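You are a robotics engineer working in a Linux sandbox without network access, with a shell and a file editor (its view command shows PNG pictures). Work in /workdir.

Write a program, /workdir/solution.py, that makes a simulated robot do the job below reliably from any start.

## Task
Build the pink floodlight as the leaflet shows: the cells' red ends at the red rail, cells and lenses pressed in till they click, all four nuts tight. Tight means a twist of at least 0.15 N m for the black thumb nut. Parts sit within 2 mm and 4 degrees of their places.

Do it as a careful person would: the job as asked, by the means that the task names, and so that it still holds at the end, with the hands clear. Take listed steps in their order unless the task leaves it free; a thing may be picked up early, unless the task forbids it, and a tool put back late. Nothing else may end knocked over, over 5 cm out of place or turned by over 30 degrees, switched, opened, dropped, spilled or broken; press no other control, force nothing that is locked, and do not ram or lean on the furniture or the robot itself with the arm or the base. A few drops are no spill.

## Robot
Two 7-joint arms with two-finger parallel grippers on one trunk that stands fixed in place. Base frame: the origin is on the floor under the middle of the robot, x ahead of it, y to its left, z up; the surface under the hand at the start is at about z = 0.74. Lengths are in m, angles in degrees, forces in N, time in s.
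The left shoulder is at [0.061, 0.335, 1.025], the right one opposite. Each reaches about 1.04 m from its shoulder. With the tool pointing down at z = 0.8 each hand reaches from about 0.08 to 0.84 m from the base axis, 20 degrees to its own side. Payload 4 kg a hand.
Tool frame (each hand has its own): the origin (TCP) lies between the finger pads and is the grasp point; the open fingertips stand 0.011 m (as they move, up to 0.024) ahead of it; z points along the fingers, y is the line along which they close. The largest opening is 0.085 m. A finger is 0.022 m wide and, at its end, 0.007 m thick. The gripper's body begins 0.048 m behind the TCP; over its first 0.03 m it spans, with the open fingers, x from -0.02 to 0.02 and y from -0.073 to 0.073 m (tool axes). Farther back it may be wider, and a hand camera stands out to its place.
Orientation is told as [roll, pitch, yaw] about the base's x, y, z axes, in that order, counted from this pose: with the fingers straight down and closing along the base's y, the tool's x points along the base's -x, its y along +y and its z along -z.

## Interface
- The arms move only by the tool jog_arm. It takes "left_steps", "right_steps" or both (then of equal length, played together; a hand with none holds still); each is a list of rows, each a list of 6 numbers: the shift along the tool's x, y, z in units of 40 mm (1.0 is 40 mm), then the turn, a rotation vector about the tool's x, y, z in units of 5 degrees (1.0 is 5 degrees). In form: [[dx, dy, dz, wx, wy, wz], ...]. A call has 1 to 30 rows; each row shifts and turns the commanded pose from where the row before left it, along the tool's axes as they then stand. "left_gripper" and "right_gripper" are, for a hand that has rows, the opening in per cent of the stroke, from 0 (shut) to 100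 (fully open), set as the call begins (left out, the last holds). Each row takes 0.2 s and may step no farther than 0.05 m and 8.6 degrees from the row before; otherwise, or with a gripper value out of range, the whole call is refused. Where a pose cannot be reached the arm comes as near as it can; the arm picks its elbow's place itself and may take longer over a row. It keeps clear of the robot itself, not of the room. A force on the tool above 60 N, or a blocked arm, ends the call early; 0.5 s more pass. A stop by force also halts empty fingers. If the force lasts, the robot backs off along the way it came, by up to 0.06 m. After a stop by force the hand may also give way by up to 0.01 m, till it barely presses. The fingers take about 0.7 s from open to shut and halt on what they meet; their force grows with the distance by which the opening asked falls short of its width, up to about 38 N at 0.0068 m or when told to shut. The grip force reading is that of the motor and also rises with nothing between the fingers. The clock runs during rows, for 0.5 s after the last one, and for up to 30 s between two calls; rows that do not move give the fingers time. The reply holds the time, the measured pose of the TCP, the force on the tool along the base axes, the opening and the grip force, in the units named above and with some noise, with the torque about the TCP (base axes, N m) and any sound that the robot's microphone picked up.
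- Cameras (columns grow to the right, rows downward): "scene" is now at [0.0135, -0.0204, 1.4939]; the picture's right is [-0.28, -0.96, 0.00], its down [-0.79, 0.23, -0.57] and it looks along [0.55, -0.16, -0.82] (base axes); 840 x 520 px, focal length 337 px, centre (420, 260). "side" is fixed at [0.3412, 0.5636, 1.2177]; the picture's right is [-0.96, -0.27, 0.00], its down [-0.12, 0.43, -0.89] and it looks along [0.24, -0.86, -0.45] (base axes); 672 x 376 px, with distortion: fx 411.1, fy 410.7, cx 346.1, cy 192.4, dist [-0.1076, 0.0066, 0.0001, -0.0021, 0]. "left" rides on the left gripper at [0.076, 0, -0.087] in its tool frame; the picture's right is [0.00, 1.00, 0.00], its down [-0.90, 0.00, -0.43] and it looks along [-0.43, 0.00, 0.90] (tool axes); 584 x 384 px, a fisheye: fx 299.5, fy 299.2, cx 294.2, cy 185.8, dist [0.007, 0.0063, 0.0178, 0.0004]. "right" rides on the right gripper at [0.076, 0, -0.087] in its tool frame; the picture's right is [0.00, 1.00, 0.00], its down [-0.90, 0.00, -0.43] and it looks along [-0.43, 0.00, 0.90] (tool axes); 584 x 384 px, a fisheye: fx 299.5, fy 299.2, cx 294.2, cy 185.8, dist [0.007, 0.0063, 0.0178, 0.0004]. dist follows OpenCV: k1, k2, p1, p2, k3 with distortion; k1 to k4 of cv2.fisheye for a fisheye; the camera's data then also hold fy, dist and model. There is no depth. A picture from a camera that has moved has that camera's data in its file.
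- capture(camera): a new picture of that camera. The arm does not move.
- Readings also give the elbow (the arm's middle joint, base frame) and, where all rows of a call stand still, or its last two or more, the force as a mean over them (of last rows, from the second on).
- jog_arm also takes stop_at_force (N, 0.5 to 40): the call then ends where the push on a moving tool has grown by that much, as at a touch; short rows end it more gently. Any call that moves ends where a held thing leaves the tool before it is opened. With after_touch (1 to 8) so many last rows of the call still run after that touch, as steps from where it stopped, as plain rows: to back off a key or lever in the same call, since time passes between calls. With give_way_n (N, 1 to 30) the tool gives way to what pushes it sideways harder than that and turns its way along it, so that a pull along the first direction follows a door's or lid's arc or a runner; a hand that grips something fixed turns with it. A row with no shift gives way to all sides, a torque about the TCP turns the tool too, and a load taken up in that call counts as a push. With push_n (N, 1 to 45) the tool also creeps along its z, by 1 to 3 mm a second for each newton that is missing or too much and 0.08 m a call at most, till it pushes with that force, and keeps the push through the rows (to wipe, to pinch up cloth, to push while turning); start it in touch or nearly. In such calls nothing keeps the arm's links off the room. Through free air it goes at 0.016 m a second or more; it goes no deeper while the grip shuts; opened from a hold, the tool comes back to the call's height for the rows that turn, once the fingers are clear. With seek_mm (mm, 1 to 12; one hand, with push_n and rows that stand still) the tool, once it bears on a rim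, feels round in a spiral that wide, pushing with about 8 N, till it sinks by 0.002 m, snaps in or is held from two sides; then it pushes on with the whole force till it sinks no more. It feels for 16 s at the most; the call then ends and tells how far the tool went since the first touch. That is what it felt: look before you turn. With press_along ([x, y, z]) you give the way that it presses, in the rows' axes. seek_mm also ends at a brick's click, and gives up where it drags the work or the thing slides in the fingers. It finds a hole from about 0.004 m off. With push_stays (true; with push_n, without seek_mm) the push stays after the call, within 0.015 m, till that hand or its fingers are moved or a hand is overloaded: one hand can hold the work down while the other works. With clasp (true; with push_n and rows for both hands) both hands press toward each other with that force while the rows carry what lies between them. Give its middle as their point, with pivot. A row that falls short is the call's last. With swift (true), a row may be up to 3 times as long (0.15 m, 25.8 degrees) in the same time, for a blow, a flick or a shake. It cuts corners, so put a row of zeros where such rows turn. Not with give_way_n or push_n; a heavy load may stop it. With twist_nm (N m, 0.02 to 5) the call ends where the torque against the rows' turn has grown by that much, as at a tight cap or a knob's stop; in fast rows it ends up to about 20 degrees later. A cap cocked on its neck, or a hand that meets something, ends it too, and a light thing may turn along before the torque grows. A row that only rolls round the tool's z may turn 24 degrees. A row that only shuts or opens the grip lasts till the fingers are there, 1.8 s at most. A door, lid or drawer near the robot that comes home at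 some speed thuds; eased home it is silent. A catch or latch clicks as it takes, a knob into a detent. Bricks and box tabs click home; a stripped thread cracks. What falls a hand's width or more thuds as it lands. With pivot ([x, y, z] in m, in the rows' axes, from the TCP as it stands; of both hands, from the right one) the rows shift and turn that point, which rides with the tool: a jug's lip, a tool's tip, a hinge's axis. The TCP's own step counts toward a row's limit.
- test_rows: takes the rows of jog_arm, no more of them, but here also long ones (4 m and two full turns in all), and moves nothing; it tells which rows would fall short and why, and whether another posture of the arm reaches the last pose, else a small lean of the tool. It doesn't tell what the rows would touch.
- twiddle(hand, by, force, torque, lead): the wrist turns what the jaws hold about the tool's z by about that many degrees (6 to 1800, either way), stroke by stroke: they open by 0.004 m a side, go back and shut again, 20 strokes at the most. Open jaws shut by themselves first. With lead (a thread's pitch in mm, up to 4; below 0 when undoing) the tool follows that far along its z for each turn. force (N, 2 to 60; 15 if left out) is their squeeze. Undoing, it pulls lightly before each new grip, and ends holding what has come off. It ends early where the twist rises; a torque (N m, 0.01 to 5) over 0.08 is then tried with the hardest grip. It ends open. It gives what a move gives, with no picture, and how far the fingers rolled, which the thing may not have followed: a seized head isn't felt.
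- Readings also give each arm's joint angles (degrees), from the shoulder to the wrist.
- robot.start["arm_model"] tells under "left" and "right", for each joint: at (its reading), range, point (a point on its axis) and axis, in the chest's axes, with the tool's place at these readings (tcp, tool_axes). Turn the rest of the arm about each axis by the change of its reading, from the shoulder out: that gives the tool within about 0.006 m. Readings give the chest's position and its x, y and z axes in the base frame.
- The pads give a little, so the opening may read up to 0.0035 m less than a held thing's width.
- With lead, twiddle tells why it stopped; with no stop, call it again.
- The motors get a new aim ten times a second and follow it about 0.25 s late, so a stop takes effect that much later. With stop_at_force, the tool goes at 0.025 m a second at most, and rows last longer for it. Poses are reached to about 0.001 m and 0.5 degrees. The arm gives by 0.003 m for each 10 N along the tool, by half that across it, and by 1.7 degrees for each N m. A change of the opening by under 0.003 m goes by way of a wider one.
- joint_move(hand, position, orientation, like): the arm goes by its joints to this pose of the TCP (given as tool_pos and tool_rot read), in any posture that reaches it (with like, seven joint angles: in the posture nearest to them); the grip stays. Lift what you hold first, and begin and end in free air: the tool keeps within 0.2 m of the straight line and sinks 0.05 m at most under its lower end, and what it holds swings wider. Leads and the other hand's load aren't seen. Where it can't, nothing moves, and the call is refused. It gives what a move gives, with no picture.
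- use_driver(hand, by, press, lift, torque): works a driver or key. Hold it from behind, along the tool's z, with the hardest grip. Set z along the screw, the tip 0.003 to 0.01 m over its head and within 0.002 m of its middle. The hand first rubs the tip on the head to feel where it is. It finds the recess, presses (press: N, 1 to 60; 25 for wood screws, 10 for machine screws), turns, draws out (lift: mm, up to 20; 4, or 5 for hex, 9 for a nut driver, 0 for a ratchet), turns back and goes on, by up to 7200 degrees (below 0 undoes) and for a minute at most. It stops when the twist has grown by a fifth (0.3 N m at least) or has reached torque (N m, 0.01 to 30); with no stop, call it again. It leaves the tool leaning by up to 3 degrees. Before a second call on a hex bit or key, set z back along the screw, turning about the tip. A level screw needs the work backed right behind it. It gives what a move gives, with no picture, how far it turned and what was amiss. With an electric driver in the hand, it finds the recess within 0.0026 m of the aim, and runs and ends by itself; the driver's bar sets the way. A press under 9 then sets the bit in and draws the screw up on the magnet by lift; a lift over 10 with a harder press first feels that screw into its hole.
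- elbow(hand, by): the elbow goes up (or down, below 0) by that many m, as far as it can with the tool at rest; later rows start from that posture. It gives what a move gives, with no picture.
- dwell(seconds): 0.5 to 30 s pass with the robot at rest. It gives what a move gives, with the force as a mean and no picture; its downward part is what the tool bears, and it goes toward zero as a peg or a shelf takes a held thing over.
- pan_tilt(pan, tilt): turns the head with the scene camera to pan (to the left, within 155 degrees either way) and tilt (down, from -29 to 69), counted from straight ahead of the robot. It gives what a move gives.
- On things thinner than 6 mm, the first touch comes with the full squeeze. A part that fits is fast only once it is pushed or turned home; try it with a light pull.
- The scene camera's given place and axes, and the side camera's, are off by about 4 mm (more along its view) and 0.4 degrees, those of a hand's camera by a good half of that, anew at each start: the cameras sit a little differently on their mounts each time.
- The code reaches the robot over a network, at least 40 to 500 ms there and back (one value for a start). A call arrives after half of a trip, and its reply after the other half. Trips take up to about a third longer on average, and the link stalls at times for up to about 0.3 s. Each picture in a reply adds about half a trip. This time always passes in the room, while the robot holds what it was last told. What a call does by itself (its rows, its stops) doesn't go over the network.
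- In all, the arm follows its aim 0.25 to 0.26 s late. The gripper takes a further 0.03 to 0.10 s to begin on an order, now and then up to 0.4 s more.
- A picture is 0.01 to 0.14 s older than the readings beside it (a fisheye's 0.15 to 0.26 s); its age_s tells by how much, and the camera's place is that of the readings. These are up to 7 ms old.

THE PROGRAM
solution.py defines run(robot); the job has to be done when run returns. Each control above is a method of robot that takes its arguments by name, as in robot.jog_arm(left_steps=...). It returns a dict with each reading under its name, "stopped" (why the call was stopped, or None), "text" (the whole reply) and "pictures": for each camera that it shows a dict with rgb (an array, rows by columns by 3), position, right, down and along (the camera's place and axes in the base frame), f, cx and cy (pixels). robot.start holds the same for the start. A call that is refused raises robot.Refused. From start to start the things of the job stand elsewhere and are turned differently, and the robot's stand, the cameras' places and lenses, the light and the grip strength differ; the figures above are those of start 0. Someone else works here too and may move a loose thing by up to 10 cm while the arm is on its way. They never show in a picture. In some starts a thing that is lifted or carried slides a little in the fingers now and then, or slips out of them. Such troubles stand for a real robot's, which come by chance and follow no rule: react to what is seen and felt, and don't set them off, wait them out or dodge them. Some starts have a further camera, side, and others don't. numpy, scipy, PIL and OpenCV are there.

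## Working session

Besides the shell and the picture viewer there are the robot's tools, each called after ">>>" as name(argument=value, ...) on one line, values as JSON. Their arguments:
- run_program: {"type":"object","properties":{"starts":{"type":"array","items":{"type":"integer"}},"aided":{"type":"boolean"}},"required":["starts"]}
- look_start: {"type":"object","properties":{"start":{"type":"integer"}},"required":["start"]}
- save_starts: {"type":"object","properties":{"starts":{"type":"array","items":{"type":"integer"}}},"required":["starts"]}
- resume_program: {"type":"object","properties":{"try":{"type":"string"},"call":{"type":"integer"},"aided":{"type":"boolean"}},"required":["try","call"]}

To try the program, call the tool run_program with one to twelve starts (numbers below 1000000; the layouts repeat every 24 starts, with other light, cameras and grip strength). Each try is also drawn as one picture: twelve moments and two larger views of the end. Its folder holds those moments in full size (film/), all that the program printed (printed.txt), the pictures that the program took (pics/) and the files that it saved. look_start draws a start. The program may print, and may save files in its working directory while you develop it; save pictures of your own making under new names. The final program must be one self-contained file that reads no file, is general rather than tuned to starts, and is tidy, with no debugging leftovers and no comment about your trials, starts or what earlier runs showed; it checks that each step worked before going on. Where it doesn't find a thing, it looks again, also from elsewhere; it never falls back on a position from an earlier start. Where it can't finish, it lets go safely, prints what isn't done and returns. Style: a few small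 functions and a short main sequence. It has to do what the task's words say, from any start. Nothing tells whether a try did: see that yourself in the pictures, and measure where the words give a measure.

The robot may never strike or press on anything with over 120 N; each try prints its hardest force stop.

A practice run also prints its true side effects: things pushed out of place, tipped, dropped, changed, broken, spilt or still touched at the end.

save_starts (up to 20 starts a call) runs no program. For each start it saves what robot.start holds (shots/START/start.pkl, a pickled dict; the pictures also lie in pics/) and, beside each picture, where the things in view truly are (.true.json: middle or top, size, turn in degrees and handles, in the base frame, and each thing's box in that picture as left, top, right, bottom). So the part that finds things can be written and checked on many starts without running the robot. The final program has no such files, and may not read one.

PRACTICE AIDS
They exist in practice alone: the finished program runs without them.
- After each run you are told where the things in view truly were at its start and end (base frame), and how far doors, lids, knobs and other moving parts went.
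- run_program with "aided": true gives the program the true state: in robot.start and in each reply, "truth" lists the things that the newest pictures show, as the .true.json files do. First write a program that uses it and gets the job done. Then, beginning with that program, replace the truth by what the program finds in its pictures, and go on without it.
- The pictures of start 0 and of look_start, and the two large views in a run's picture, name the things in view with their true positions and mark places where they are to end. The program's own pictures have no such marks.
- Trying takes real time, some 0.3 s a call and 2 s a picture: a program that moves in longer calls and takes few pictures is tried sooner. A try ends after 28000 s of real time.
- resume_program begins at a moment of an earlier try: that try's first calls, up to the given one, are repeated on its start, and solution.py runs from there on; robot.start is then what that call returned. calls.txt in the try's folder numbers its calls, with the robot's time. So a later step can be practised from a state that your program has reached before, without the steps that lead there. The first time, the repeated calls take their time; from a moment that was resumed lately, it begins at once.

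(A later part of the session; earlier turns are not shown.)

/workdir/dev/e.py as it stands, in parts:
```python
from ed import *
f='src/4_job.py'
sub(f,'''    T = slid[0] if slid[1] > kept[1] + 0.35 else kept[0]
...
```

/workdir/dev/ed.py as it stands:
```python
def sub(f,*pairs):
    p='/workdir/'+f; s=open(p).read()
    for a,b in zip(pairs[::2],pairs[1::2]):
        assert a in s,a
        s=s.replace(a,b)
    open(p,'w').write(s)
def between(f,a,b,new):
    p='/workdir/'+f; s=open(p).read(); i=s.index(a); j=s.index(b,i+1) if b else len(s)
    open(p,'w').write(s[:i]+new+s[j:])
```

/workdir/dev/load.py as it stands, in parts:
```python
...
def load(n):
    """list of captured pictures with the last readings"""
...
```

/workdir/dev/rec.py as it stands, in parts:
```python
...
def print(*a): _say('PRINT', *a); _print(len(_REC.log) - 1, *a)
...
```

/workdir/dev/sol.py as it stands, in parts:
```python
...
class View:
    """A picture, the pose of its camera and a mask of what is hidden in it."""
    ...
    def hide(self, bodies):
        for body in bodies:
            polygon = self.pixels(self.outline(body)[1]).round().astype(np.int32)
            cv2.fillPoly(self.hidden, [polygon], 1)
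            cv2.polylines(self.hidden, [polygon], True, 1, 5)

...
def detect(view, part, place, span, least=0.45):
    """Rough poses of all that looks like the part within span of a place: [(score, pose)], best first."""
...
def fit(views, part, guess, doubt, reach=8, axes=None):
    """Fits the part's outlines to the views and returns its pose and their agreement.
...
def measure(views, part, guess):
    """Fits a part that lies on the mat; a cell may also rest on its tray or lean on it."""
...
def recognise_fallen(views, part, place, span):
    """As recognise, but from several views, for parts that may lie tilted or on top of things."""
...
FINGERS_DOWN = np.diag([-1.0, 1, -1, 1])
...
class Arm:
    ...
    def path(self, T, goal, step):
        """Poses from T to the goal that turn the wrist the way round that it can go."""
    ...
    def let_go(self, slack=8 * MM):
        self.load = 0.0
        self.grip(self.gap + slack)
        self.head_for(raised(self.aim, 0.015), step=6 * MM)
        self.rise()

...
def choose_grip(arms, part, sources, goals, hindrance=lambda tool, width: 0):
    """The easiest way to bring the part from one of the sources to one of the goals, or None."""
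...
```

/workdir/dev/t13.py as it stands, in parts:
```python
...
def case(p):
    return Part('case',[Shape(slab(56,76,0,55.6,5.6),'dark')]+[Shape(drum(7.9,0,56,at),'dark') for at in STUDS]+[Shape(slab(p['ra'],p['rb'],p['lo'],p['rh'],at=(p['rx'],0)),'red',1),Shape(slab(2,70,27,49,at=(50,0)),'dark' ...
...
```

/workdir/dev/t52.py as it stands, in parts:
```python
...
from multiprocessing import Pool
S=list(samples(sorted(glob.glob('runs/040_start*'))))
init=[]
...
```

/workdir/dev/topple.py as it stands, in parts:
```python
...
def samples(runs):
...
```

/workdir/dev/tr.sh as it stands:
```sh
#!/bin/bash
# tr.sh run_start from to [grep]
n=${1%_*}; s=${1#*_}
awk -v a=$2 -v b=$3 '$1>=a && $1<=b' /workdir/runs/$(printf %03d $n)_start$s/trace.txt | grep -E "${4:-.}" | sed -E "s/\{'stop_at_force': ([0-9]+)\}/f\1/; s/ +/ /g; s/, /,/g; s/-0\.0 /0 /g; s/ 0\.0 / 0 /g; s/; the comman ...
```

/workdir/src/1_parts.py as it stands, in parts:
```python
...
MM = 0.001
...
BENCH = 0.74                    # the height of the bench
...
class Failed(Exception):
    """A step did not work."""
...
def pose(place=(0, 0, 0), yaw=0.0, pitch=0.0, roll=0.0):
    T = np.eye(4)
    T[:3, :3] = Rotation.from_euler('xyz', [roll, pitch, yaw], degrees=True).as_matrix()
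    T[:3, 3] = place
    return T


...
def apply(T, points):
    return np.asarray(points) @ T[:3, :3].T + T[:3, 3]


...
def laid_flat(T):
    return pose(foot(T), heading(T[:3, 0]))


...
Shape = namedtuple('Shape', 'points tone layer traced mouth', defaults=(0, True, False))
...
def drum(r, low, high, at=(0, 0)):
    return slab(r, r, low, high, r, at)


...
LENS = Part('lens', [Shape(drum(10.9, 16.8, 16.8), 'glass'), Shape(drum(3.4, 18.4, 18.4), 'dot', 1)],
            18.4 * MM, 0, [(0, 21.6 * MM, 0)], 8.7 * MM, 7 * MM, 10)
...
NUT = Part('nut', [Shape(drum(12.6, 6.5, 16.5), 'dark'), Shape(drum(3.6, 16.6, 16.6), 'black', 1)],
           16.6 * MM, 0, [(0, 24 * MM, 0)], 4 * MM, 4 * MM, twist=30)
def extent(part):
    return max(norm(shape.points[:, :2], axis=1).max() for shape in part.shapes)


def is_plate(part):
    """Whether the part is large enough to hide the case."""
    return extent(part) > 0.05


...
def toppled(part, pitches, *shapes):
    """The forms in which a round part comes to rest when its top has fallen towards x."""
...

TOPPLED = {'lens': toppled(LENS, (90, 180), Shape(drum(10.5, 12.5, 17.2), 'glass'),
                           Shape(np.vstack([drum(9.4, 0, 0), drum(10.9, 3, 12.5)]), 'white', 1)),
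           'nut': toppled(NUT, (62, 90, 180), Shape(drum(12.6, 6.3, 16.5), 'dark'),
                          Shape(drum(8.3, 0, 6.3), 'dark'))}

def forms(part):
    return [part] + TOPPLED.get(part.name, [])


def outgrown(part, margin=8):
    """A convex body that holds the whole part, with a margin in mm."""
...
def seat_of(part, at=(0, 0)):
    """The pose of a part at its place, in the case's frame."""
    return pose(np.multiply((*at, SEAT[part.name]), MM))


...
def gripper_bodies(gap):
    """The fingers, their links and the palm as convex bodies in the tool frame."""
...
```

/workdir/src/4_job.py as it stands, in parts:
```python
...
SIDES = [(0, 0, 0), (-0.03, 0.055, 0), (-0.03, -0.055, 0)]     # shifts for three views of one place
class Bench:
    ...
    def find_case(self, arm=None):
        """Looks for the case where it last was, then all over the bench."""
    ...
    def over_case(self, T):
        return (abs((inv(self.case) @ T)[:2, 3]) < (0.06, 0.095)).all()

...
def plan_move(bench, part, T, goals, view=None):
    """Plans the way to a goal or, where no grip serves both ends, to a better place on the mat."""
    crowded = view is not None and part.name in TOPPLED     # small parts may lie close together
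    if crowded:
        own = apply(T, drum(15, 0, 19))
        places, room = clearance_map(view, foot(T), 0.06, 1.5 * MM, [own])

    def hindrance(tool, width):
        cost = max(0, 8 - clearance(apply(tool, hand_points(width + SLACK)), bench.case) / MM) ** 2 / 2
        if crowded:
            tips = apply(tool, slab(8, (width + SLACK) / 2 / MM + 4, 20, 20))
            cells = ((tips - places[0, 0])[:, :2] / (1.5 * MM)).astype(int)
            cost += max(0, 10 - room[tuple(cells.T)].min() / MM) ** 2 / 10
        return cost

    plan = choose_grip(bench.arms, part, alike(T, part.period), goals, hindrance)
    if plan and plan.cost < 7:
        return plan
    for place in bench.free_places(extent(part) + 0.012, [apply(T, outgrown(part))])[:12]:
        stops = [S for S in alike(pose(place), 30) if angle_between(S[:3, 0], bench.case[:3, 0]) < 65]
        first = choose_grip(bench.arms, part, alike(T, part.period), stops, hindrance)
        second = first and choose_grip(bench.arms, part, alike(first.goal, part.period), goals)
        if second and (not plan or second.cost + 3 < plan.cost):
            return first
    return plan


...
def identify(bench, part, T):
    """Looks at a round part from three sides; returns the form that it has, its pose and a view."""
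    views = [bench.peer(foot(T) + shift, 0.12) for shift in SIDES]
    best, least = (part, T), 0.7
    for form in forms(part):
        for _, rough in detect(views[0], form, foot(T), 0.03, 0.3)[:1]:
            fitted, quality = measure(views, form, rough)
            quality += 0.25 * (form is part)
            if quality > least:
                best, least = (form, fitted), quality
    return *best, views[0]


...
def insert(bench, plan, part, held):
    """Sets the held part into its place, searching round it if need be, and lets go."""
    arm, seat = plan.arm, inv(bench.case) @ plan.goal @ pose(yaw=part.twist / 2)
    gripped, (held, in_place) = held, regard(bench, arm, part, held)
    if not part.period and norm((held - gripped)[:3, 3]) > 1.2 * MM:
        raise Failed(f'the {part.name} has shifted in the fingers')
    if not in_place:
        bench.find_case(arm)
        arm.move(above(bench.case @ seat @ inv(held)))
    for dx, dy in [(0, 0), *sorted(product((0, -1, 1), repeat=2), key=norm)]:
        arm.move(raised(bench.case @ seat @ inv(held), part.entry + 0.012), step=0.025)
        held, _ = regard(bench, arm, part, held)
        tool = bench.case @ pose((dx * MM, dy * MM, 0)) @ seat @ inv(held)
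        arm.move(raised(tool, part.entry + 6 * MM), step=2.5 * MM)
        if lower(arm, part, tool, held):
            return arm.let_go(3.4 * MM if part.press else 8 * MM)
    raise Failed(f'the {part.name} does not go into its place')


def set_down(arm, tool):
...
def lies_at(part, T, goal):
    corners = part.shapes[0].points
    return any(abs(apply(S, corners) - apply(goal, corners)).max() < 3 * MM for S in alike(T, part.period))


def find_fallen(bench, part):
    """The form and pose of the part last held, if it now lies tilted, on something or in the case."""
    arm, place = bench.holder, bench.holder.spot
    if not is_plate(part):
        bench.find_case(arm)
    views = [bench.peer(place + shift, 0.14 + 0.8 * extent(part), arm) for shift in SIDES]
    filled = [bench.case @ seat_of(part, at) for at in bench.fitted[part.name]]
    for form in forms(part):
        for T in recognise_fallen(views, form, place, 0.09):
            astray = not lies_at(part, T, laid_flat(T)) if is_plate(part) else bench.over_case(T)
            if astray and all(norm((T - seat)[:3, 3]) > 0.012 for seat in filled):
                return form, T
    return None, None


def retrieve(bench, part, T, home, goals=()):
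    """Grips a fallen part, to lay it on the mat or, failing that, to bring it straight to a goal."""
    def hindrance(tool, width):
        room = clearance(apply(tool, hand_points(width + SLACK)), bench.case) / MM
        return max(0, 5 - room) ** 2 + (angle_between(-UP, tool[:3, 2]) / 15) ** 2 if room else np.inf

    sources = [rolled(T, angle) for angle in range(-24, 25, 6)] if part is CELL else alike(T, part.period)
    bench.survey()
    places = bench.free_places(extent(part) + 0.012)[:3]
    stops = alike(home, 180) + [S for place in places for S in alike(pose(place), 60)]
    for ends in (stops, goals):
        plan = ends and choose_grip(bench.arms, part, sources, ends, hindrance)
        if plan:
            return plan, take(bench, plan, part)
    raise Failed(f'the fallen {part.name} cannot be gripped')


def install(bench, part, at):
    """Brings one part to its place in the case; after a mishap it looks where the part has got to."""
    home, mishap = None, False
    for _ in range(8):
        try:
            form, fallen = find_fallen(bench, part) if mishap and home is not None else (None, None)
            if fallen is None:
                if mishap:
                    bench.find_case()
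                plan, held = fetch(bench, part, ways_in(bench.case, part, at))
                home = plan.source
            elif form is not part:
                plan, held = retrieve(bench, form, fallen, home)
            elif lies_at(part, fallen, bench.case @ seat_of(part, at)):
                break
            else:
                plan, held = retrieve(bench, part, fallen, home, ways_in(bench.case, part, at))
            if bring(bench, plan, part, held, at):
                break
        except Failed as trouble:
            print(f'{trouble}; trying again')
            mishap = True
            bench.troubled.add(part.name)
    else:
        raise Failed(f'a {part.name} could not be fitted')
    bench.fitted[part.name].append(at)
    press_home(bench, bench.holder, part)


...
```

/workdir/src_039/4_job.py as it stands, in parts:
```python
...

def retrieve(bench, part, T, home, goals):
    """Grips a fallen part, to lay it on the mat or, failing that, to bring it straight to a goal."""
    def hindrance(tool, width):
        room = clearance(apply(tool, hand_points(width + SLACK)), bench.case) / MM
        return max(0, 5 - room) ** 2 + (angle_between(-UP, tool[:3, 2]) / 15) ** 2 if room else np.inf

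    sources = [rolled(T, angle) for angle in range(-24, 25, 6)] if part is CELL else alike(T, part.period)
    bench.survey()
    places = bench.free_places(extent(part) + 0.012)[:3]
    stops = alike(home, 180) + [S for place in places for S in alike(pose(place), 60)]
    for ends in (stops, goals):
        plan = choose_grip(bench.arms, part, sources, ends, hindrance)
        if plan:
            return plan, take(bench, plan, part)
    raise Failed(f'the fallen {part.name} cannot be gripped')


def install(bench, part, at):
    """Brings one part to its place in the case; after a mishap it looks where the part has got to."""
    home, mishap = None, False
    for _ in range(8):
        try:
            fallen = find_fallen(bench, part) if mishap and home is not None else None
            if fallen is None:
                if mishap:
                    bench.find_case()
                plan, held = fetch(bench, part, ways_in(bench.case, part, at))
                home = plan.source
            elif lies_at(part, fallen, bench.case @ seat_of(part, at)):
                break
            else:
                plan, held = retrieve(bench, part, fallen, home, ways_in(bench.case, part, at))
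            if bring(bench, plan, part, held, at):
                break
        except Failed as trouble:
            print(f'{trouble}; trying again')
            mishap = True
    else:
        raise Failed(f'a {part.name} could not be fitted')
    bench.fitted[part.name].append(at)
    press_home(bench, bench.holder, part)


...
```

```bash
cd /workdir && f() { echo "== $1"; dev/tr.sh 42_$1 $2 $3 'IDENT|DOWN|DROP|FALLEN|reach|PRINT|TAKE|fit take|find_case' | sed -E 's/\| ([-0-9. ]+)TRUE/| \1TRUE/; s/ d \[[^]]*\]//' | cut -c1-140; }; f 12 112 215; f 12 325 430; f 17 74 150; f 2 245 260
```

```text
== 12
113 TAKE lens right cost 0.7 gap 0.0222 real 290
114 DROP lens False 0.6672 -0.101 0.74
116 PRINT dropped lens False; trying again
125 FALLEN lens [([0.63,-0.095,0.751],90)]
138 IDENT lens 0 621.6 -59.0 740.0 | 0 0.0 0.2 TRUE 622 -59 740 y-153 t0
146 fit take lens 621.7 -59.0 740.0 | 0 0 -105.2 q 0.00 TRUE 599 -39 740 y-164 t0
146 PRINT the lens is no longer where it was; trying again
155 FALLEN lens 1 754.2 -196.3 797.5 | 2.9 -26.2 1.3 TRUE 630 -95 737 y-39 t90 [([0.63,-0.095,0.751],90)]
160 fit take lens 753.4 -195.2 797.2 | 2.8 -26.3 1.6 q 0.29 TRUE 630 -95 737 y-39 t90
166 PRINT the fingers missed the lens; trying again
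174 FALLEN lens 1 745.7 -186.5 816.1 | -0.6 -24.8 -0.5 TRUE 630 -95 737 y-39 t90 [([0.63,-0.095,0.751],90)]
179 fit take lens 746.0 -185.2 816.2 | -0.5 -24.8 -0.6 q 0.25 TRUE 630 -95 737 y-39 t90
179 PRINT the lens is no longer where it was; trying again
187 FALLEN lens [([0.63,-0.095,0.751],90)]
200 IDENT lens 0 590.2 -123.8 740.0 | 0 0.0 -0.6 TRUE 590 -124 740 y10 t0
206 fit take lens 590.4 -124.0 740.0 | 0 0 -165.2 q 0.89 TRUE 590 -124 740 y10 t0
209 TAKE lens right cost 0.7 gap 0.022 real 526
== 12
330 IDENT lens 1 632.6 -96.8 740.0 | 0 0.0 -38.4 TRUE 630 -95 737 y-39 t90
332 fit take lens 631.7 -96.7 740.1 | 0 0 -38.2 q 0.23 TRUE 630 -95 737 y-39 t90
332 PRINT the lens is no longer where it was; trying again
346 IDENT lens 1 632.4 -96.9 740.0 | 0 0 -38.9 TRUE 630 -95 737 y-39 t90
348 fit take lens 631.6 -96.6 740.0 | 0 0 -38.5 q 0.30 TRUE 630 -95 737 y-39 t90
351 TAKE lens right cost 8.1 gap 0.0219 real 824
357 DOWN right [90.3,10.9,18.9,68.7] [0.5436,0.0695,0.7689] dz 0.1
367 IDENT lens 0 543.4 75.6 740.0 | 0 0.0 4.9 TRUE 543 75 740 y118 t0
376 fit take lens 543.3 75.3 740.0 | 0 0.0 -136.8 q 0.94 TRUE 543 75 740 y118 t0
379 TAKE lens right cost 0.1 gap 0.0216 real 888
380 DROP lens True 0.7168 -0.1374 0.74
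382 PRINT dropped lens True; trying again
390 FALLEN lens [([0.737,-0.171,0.785],73)]
403 IDENT lens 0 503.7 -97.7 740.0 | 0 0.0 -1.5 TRUE 504 -98 740 y-4 t0
409 fit take lens 503.9 -97.7 740.0 | 0 0 30.8 q 0.86 TRUE 504 -98 740 y-4 t0
412 TAKE lens right cost 10.0 gap 0.0217 real 974
418 DOWN right [81.6,17.2,49.0,-15.2] [0.528,-0.0289,0.7727] dz 0.3
426 FALLEN lens [([0.737,-0.171,0.785],73)]
== 17
 75 TAKE lens right cost 0.2 gap 0.0217 real 195
 76 DROP lens True 0.6782 -0.0484 0.74
 78 PRINT dropped lens True; trying again
 86 FALLEN lens 0 649.5 -80.3 776.5 | -39.9 -7.3 12.2 TRUE 648 -75 767 y-56 t43 [([0.648,-0.075,0.783],43)]
 91 fit take lens 649.9 -79.9 776.3 | 37.5 16.6 -179.7 q 1.00 TRUE 648 -75 767 y-56 t43
 97 PRINT the fingers missed the lens; trying again
107 FALLEN lens 2 659.6 -55.4 757.2 | -2.6 2.4 26.1 TRUE 647 -75 765 y-75 t61 [([0.647,-0.075,0.783],61)]
112 fit take lens 659.7 -55.2 757.2 | 3.1 -1.6 -169.0 q 0.36 TRUE 648 -75 765 y-67 t60
114 PRINT a finger met something beside the lens; trying again
119 fit find_case case 678.8 -56.7 740.0 | 0 0 -0.2 q 1.00 TRUE 678 -56 740 y0 t0
127 FALLEN lens [([0.642,-0.077,0.783],60)]
140 IDENT lens 0 448.7 70.4 740.0 | 0 0.0 0.3 TRUE 449 70 740 y-26 t0
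149 fit take lens 448.5 70.1 740.0 | 0 0 177.8 q 0.81 TRUE 449 70 740 y-26 t0
== 2
246 TAKE lens left cost 6.8 gap 0.022 real 587
247 DROP lens True 0.6844 -0.032 0.74
249 PRINT dropped lens True; trying again
257 FALLEN lens 0 680.2 24.3 776.0 | -14.1 -25.5 -3.4 TRUE 676 27 768 y-74 t30 [([0.676,0.027,0.784],30),([0.589,0.038,0.749],180)]
260 PRINT the fallen lens cannot be gripped; trying again
```

```bash
cd /workdir && python - <<'E'
import pickle,glob,numpy as np
for d in sorted(glob.glob('runs/042_start*')):
    log=pickle.load(open(d+'/log.pkl','rb')); last=None; out=[]
    for i,(n,kw,r) in enumerate(log):
        for t in r.get('truth',[]):
            if t['name']=='floodlight case':
                c=np.array(t['centre'][:2])
                if last is not None and np.linalg.norm(c-last)>.003: out.append((i,((c-last)*1000).round().astype(int).tolist()))
                last=c
    print(d,out)
E
grep -H "fit recognise_fallen" runs/042_start*/trace.txt | grep -E "lens|nut" | awk '$13>0.75 && $7>748 {k=$1; if($13>b[k]){b[k]=$13; l[k]=$4" "$5" "$6" "$7" q"$13" | "$(NF-4)" "$(NF-3)" "$(NF-2)}} END{for(k in l) print k,l[k]}' | sed 's/runs.042_start//; s/.trace.txt//' | sort | head -30
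```

```text
runs/042_start10 []
runs/042_start12 [(465, [2, -3]), (572, [1, -3]), (647, [0, -3]), (720, [0, -3])]
runs/042_start17 [(115, [-3, -1])]
runs/042_start2 []
runs/042_start4 []
runs/042_start7 []
10:202 lens 589.3 -113.1 750.4 q0.95 | 595 -110 740
10:601 nut 734.6 -141.8 791.9 q0.97 | 763 -244 807
10:623 nut 546.4 -335.3 748.1 q0.93 | 549 -335 740
12:125 lens 754.7 -197.5 794.3 q0.77 | 630 -95 737
12:155 lens 753.1 -195.6 799.8 q0.83 | 630 -95 737
12:174 lens 745.8 -186.4 816.0 q0.83 | 630 -95 737
12:187 lens 605.2 -47.2 753.6 q0.77 | 599 -39 740
12:390 lens 777.7 -192.2 770.0 q1.00 | 778 -192 770
12:426 lens 606.6 -2.9 809.1 q0.94 | 528 -29 740
12:509 lens 606.5 -2.9 809.5 q0.94 | 528 -29 740
12:592 lens 606.8 -3.8 809.7 q0.94 | 528 -29 740
12:675 lens 605.9 -3.9 810.0 q0.94 | 527 -30 740
12:758 lens 606.2 -3.8 810.3 q0.94 | 528 -31 740
17:107 lens 711.3 -54.6 757.5 q0.91 | 647 -75 765
17:127 lens 704.8 -57.1 758.3 q0.89 | 642 -77 765
17:697 lens 520.2 2.3 748.2 q0.86 | 513 -5 740
2:257 lens 737.1 22.5 769.8 q1.00 | 738 22 770
2:268 lens 751.8 -55.8 769.2 q1.00 | 752 -56 770
2:279 lens 751.4 -56.3 769.1 q1.00 | 752 -56 770
2:290 lens 751.4 -55.4 769.7 q1.00 | 752 -56 770
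2:301 lens 744.4 -16.2 769.3 q1.00 | 745 -17 770
2:312 lens 737.1 22.8 769.9 q1.00 | 738 22 770
2:323 lens 750.9 -55.3 770.2 q1.00 | 752 -56 770
7:145 lens 684.1 -46.1 785.0 q0.89 | 684 -46 785
7:167 lens 489.7 78.8 753.8 q0.84 | 500 81 740
7:321 lens 651.6 -6.6 754.9 q0.76 | 707 -10 770
```

```bash
cd /workdir && dev/tr.sh 42_12 455 500 | sed -E 's/ d \[[^]]*\]//' | grep -v "regard lens" | cut -c1-130 | head -32
```

```text
456 fit track case 754.5 -193.9 740.0 | 0 0 0.1 q 0.89 TRUE 754 -193 740 y0 t0
457 jog r t 737.6 {} [0.73,-0.1531,0.8181] [0.2,3.0,-179.9] F [-0.7,2.0,3.0] M 0.01 g 0.0216 heard: pop
458 jog r t 739.0 f4 [0.73,-0.1528,0.8181] [0.2,2.9,-179.9] F [-1.2,0.0,1.5] M 0 g 0.0216 STOP
458 lower False 14.9
460 fit track case 755.4 -195.0 740.0 | 0 0.0 0.2 q 0.80 TRUE 755 -194 740 y0 t0
462 jog r t 743.6 f4 [0.73,-0.1538,0.8184] [-0.3,2.9,-179.8] F [-0.1,1.3,1.9] M 0.03 g 0.0216 STOP
462 lower False 15.2
464 fit track case 756.0 -196.7 740.0 | 0 0 0.3 q 0.81 TRUE 755 -196 740 y0 t0
466 jog r t 748.2 f4 [0.7319,-0.1589,0.8182] [0.1,2.3,-179.8] F [-1.2,1.2,2.3] M -0.02 g 0.0216 STOP
466 lower False 14.9
468 fit track case 757.6 -199.8 740.0 | 0 0.0 0.6 q 0.83 TRUE 757 -199 740 y0 t0
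470 jog r t 752.8 f4 [0.7323,-0.1575,0.8176] [0.0,2.3,-179.3] F [-0.4,1.6,1.4] M -0.02 g 0.0216 STOP
470 lower False 14.3
472 fit track case 757.6 -201.0 740.0 | 0 0.0 0.7 q 0.81 TRUE 757 -200 740 y1 t0
474 jog r t 757.4 f4 [0.732,-0.1618,0.8181] [-0.1,2.4,-179.7] F [-0.2,2.0,1.0] M 0.03 g 0.0216 STOP
474 lower False 14.7
476 fit track case 757.8 -203.1 740.0 | 0 0.0 1.0 q 0.80 TRUE 757 -202 740 y1 t0
478 jog r t 762.1 f4 [0.7329,-0.1622,0.8182] [0.3,2.5,-179.1] F [-0.3,2.0,0.8] M 0.01 g 0.0216 STOP
478 lower False 14.7
480 fit track case 758.0 -205.5 740.0 | 0 0.0 1.4 q 0.78 TRUE 757 -205 740 y1 t0
482 jog r t 766.7 f4 [0.733,-0.1679,0.8186] [-0.3,2.1,-178.7] F [-1.2,1.1,0.5] M 0 g 0.0216 STOP
482 lower False 15.1
484 fit track case 758.4 -208.3 740.0 | 0 0 1.7 q 0.83 TRUE 757 -207 740 y2 t0
486 jog r t 771.4 f4 [0.7321,-0.167,0.8181] [0.2,2.4,-178.6] F [0.5,0.8,1.0] M 0 g 0.0216 STOP
486 lower False 14.6
488 fit track case 758.3 -208.4 740.0 | 0 0.0 1.8 q 0.80 TRUE 757 -208 740 y2 t0
490 jog r t 776.0 f4 [0.7327,-0.1699,0.8183] [0.1,2.0,-178.1] F [-0.7,2.5,1.4] M 0.02 g 0.0216 STOP
490 lower False 14.8
492 fit track case 758.5 -210.4 740.0 | 0 0.0 2.0 q 0.82 TRUE 758 -210 740 y2 t0
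494 jog r t 780.6 f4 [0.7337,-0.1698,0.8181] [0.0,2.0,-178.1] F [0.3,0.9,1.7] M 0 g 0.0216 STOP
494 lower False 14.5
498 jog r t 790.0 f4 [0.527,-0.0293,0.7734] [-0.2,3.2,-151.7] F [0.2,-0.4,0.5] M 0 g 0.0216 STOP
```

```bash
cd /workdir && for f in runs/0{21,22,23,26,30,34,37}_start*/trace.txt; do awk -v f=$(basename $(dirname $f)) '/TAKE/{p=$3} /lower False/{s=s" "$4} /lower True/{if(s)print f,p,s,"-> in"; s=""} /does not go/{print f,p,s,"-> NO"; s=""}' $f; done | sed 's/_start/_/' | cut -c1-100
cd dev && python - <<'E'
from ed import *
sub('src/1_parts.py',"drum(10.9, 3, 12.5)]), 'white', 1)),","drum(10.9, 3, 12.5)]), 'white')),",'''def forms(part):
    return [part] + TOPPLED.get(part.name, [])


''','')
between('src/4_job.py','def find_fallen(bench, part):','def retrieve(','''def find_fallen(bench, part):
    """The pose of the part that was last held, if it now lies tilted, on something or in the case."""
    arm, place = bench.holder, bench.holder.spot
    if not is_plate(part):
        bench.find_case(arm)
    views = [bench.peer(place + shift, 0.14 + 0.8 * extent(part), arm) for shift in SIDES]
    filled = [bench.case @ seat_of(part, at) for at in bench.fitted[part.name]]
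    for T in recognise_fallen(views, part, place, 0.09):
        astray = not lies_at(part, T, laid_flat(T)) if is_plate(part) else bench.over_case(T)
        if astray and all(norm((T - seat)[:3, 3]) > 0.012 for seat in filled):
            return T
    return None


''')
sub('src/4_job.py','''            form, fallen = find_fallen(bench, part) if mishap and home is not None else (None, None)
''','''            fallen = find_fallen(bench, part) if mishap and home is not None else None
''','''            elif form is not part:
                plan, held = retrieve(bench, form, fallen, home)
''','','def retrieve(bench, part, T, home, goals=()):','def retrieve(bench, part, T, home, goals):',
'plan = ends and choose_grip(','plan = choose_grip(','for form in forms(part):','for form in [part] + TOPPLED[part.name]:')
E
cd .. && dev/mk.sh && cat > dev/t53.py <<'E'
from topple import *
class B:
    def peer(s,*a): return s.v.pop(0)
for tag,name,t,views in sorted(samples(sorted(glob.glob('runs/040_start*'))),key=lambda s:(s[1],s[2]['tilt'])):
    b=B(); b.v=views[:3]; part=LENS if name=='lens' else NUT
    f,T,_=identify(b,part,pose((t['centre'][0]+.004,t['centre'][1]-.003,BENCH)))
    print(name[0],t['tilt'],[x is f for x in [part]+TOPPLED[name]].index(True),'%.2f'%measure(views[:3],f,T)[1],'%d'%(1000*norm(T[:2,3]-t['centre'][:2])),end=' | ')
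E
python dev/t53.py
```

```text
022_11 board  28.3 28.3 28.0 28.3 28.4 28.4 -> NO
022_11 board  27.7 27.8 27.5 27.3 27.0 27.0 -> NO
022_11 board  27.7 27.1 26.9 26.5 26.8 26.9 -> NO
022_11 board  27.9 27.7 27.1 27.2 26.7 26.1 -> NO
022_11 board  27.5 26.5 26.9 26.7 26.4 26.6 -> NO
022_14 frame  13.0 -> in
022_15 nut  2.0 -> in
022_16 cell  2.7 0.6 3.2 -> in
022_16 nut  2.2 2.8 1.9 2.9 -> in
022_17 nut  2.0 -> in
022_19 frame  14.2 14.1 -> in
022_2 nut  3.3 3.3 2.6 3.0 3.1 3.2 -> NO
022_6 cell  14.8 -> in
022_6 cell  16.6 -> in
022_8 board  21.4 21.8 22.1 21.6 21.6 21.8 -> NO
022_8 frame  14.3 13.9 -> in
023_22 cell  17.1 17.2 17.0 16.8 16.6 16.6 -> NO
023_4 frame  12.4 -> in
026_30 cell  16.8 16.7 16.8 15.7 15.1 14.4 -> NO
026_32 nut  2.5 2.2 1.9 2.0 -> in
026_35 frame  12.0 -> in
026_37 nut  7.3 -> in
026_38 filter  6.0 5.4 6.5 5.9 4.8 4.6 -> NO
026_38 filter  5.8 -> in
030_45 cell  15.9 -> in
034_54 nut  2.7 -> in
034_56 board  21.1 -> in
034_61 frame  2.8 -> in
037_76 board  10.8 -> in
l 90 1 0.87 3 | l 90 1 0.91 3 | l 90 1 0.94 2 | l 90 1 0.91 3 | l 90 1 0.92 24 | l 90 1 0.99 2 | l 90 1 0.89 2 | l 90 0 0.88 22 | l 90 1 0.84 3 | l 90 1 0.86 3 | l 90 1 0.91 2 | l 90 1 0.90 2 | l 180 2 0.76 0 | l 180 2 1.00 0 | l 180 2 0.83 0 | l 180 0 0.25 5 | l 180 2 0.83 0 | l 180 2 0.69 0 | l 180 2 0.76 0 | n 90 2 0.99 2 | n 90 2 0.99 3 | n 90 2 0.98 2 | n 90 2 0.88 2 | n 90 2 0.97 3 | n 90 2 0.91 3 | n 180 3 0.96 0 | n 180 2 0.84 25 | n 180 3 0.95 0 | 
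```

```bash
cd /workdir && cat > dev/t54.py <<'E'
from topple import *
S=[s for s in samples(sorted(glob.glob('runs/040_start*'))) if s[1]=='lens']
takes=[]
for d in sorted(glob.glob('runs/042_start*')):
    log=pickle.load(open(d+'/log.pkl','rb')); st=pickle.load(open(d+'/states.pkl','rb'))
    pics=sorted([f for f in glob.glob(d+'/pics/*.png') if not os.path.basename(f).startswith('000')],key=lambda f:int(os.path.basename(f).split('_')[0]))
    file=dict(zip([i for i,e in enumerate(log) if e[0]=='capture'],pics))
    for i,who,p,guess,r in pickle.load(open(d+'/fits.pkl','rb')):
        if who=='take' and p[0]=='lens' and p[5]<.003 and guess[2,3]<.745:
            h=log[i][1]['camera']; q=log[i-1][2]; a=q[h+'_tool_rot']; tool=pose(q[h+'_tool_pos'],a[2],a[1],a[0])@FINGERS_DOWN
            pic=dict(log[i][2]['pictures'][h]); pic['rgb']=cv2.imread(file[i])[...,::-1]
            v=View(pic,tool@pickle.loads(st[i])['mounts'][h=='right'],tool); v.hide([apply(tool,b) for b in gripper_bodies(q[h+'_finger_gap'])]); takes.append((v,p[3]==0,guess))
W=np.vstack([drum(9.4,0,0),drum(10.9,3,12.5)]); G=drum(10.5,12.5,17.2); A=np.vstack([W,G])
for label,sh in dict(l1=[Shape(G,'glass'),Shape(W,'white',1)],l0=[Shape(G,'glass'),Shape(W,'white')],un=[Shape(G,'glass',0,False),Shape(W,'white')],whole=[Shape(A,'white',1),Shape(G,'glass',1,False)],
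   paint=[Shape(A,'glass',0),Shape(W,'white',0,False)]).items():
    F=toppled(LENS,(90,180),*sh); q=[[],[]]; w=[[],[]]; tk=[[],[]]
    for tag,name,t,views in S:
        k=t['tilt']//90-1; place=np.array((*t['centre'][:2],BENCH))
        for j in (0,1): (q if j==k else w)[k].append(measure(views[:3],F[j],detect(views[0],F[j],place,.012,.3)[0][1])[1])
    for v,k,g in takes: tk[k].append(fit([v],F[k],g,(1.5,1.5,.1,.1,.1,1))[1])
    print(label,*['%s %.2f-%.2f'%(n,min(x),max(x)) for n,x in zip(('side','head','wrong(side)','wrong(head)','take side','take head'),q+w+tk)],sep=' | ')
E
python dev/t54.py
```

```text
l1 | side 0.81-0.99 | head 0.72-0.97 | wrong(side) 0.39-0.62 | wrong(head) 0.35-0.45 | take side 0.23-0.83 | take head 0.25-0.79
l0 | side 0.86-0.99 | head 0.69-0.94 | wrong(side) 0.39-0.68 | wrong(head) 0.36-0.51 | take side 0.45-1.00 | take head 0.21-0.84
un | side 0.84-1.00 | head 0.69-0.94 | wrong(side) 0.39-0.68 | wrong(head) 0.44-0.60 | take side 0.89-1.00 | take head 0.57-0.95
whole | side 0.84-1.00 | head 0.63-0.97 | wrong(side) 0.42-0.71 | wrong(head) 0.38-0.64 | take side 0.89-1.00 | take head 0.57-0.95
paint | side 0.63-0.97 | head 0.00-0.00 | wrong(side) 0.00-0.00 | wrong(head) 0.33-0.52 | take side 0.00-1.00 | take head 0.00-0.80
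```

```bash
cd /workdir/dev && python - <<'E'
from ed import *
sub('src/1_parts.py',"Shape(drum(10.5, 12.5, 17.2), 'glass'),","Shape(drum(10.5, 12.5, 17.2), 'glass', traced=False),")
sub('src/4_job.py',"best, least = (part, T), 0.7","best, least = (part, T), 0.65",
'''            quality += 0.25 * (form is part)
''','''            quality += 0.25 * (form is part)        # an upright lens has the same outline as one on its head
''',
'''            return arm.let_go(3.4 * MM if part.press else 8 * MM)
''','''            return arm.let_go(3.4 * MM if part.press else 8 * MM)
        if arm.tool[2, 3] > tool[2, 3] + part.entry + 4 * MM:
            raise Failed(f'something is in the way of the {part.name}')
''')
E
cd .. && dev/mk.sh dev/rec.py && awk 'length>110' src/*.py; cp -r src src_043
```

```text
(no output)
```

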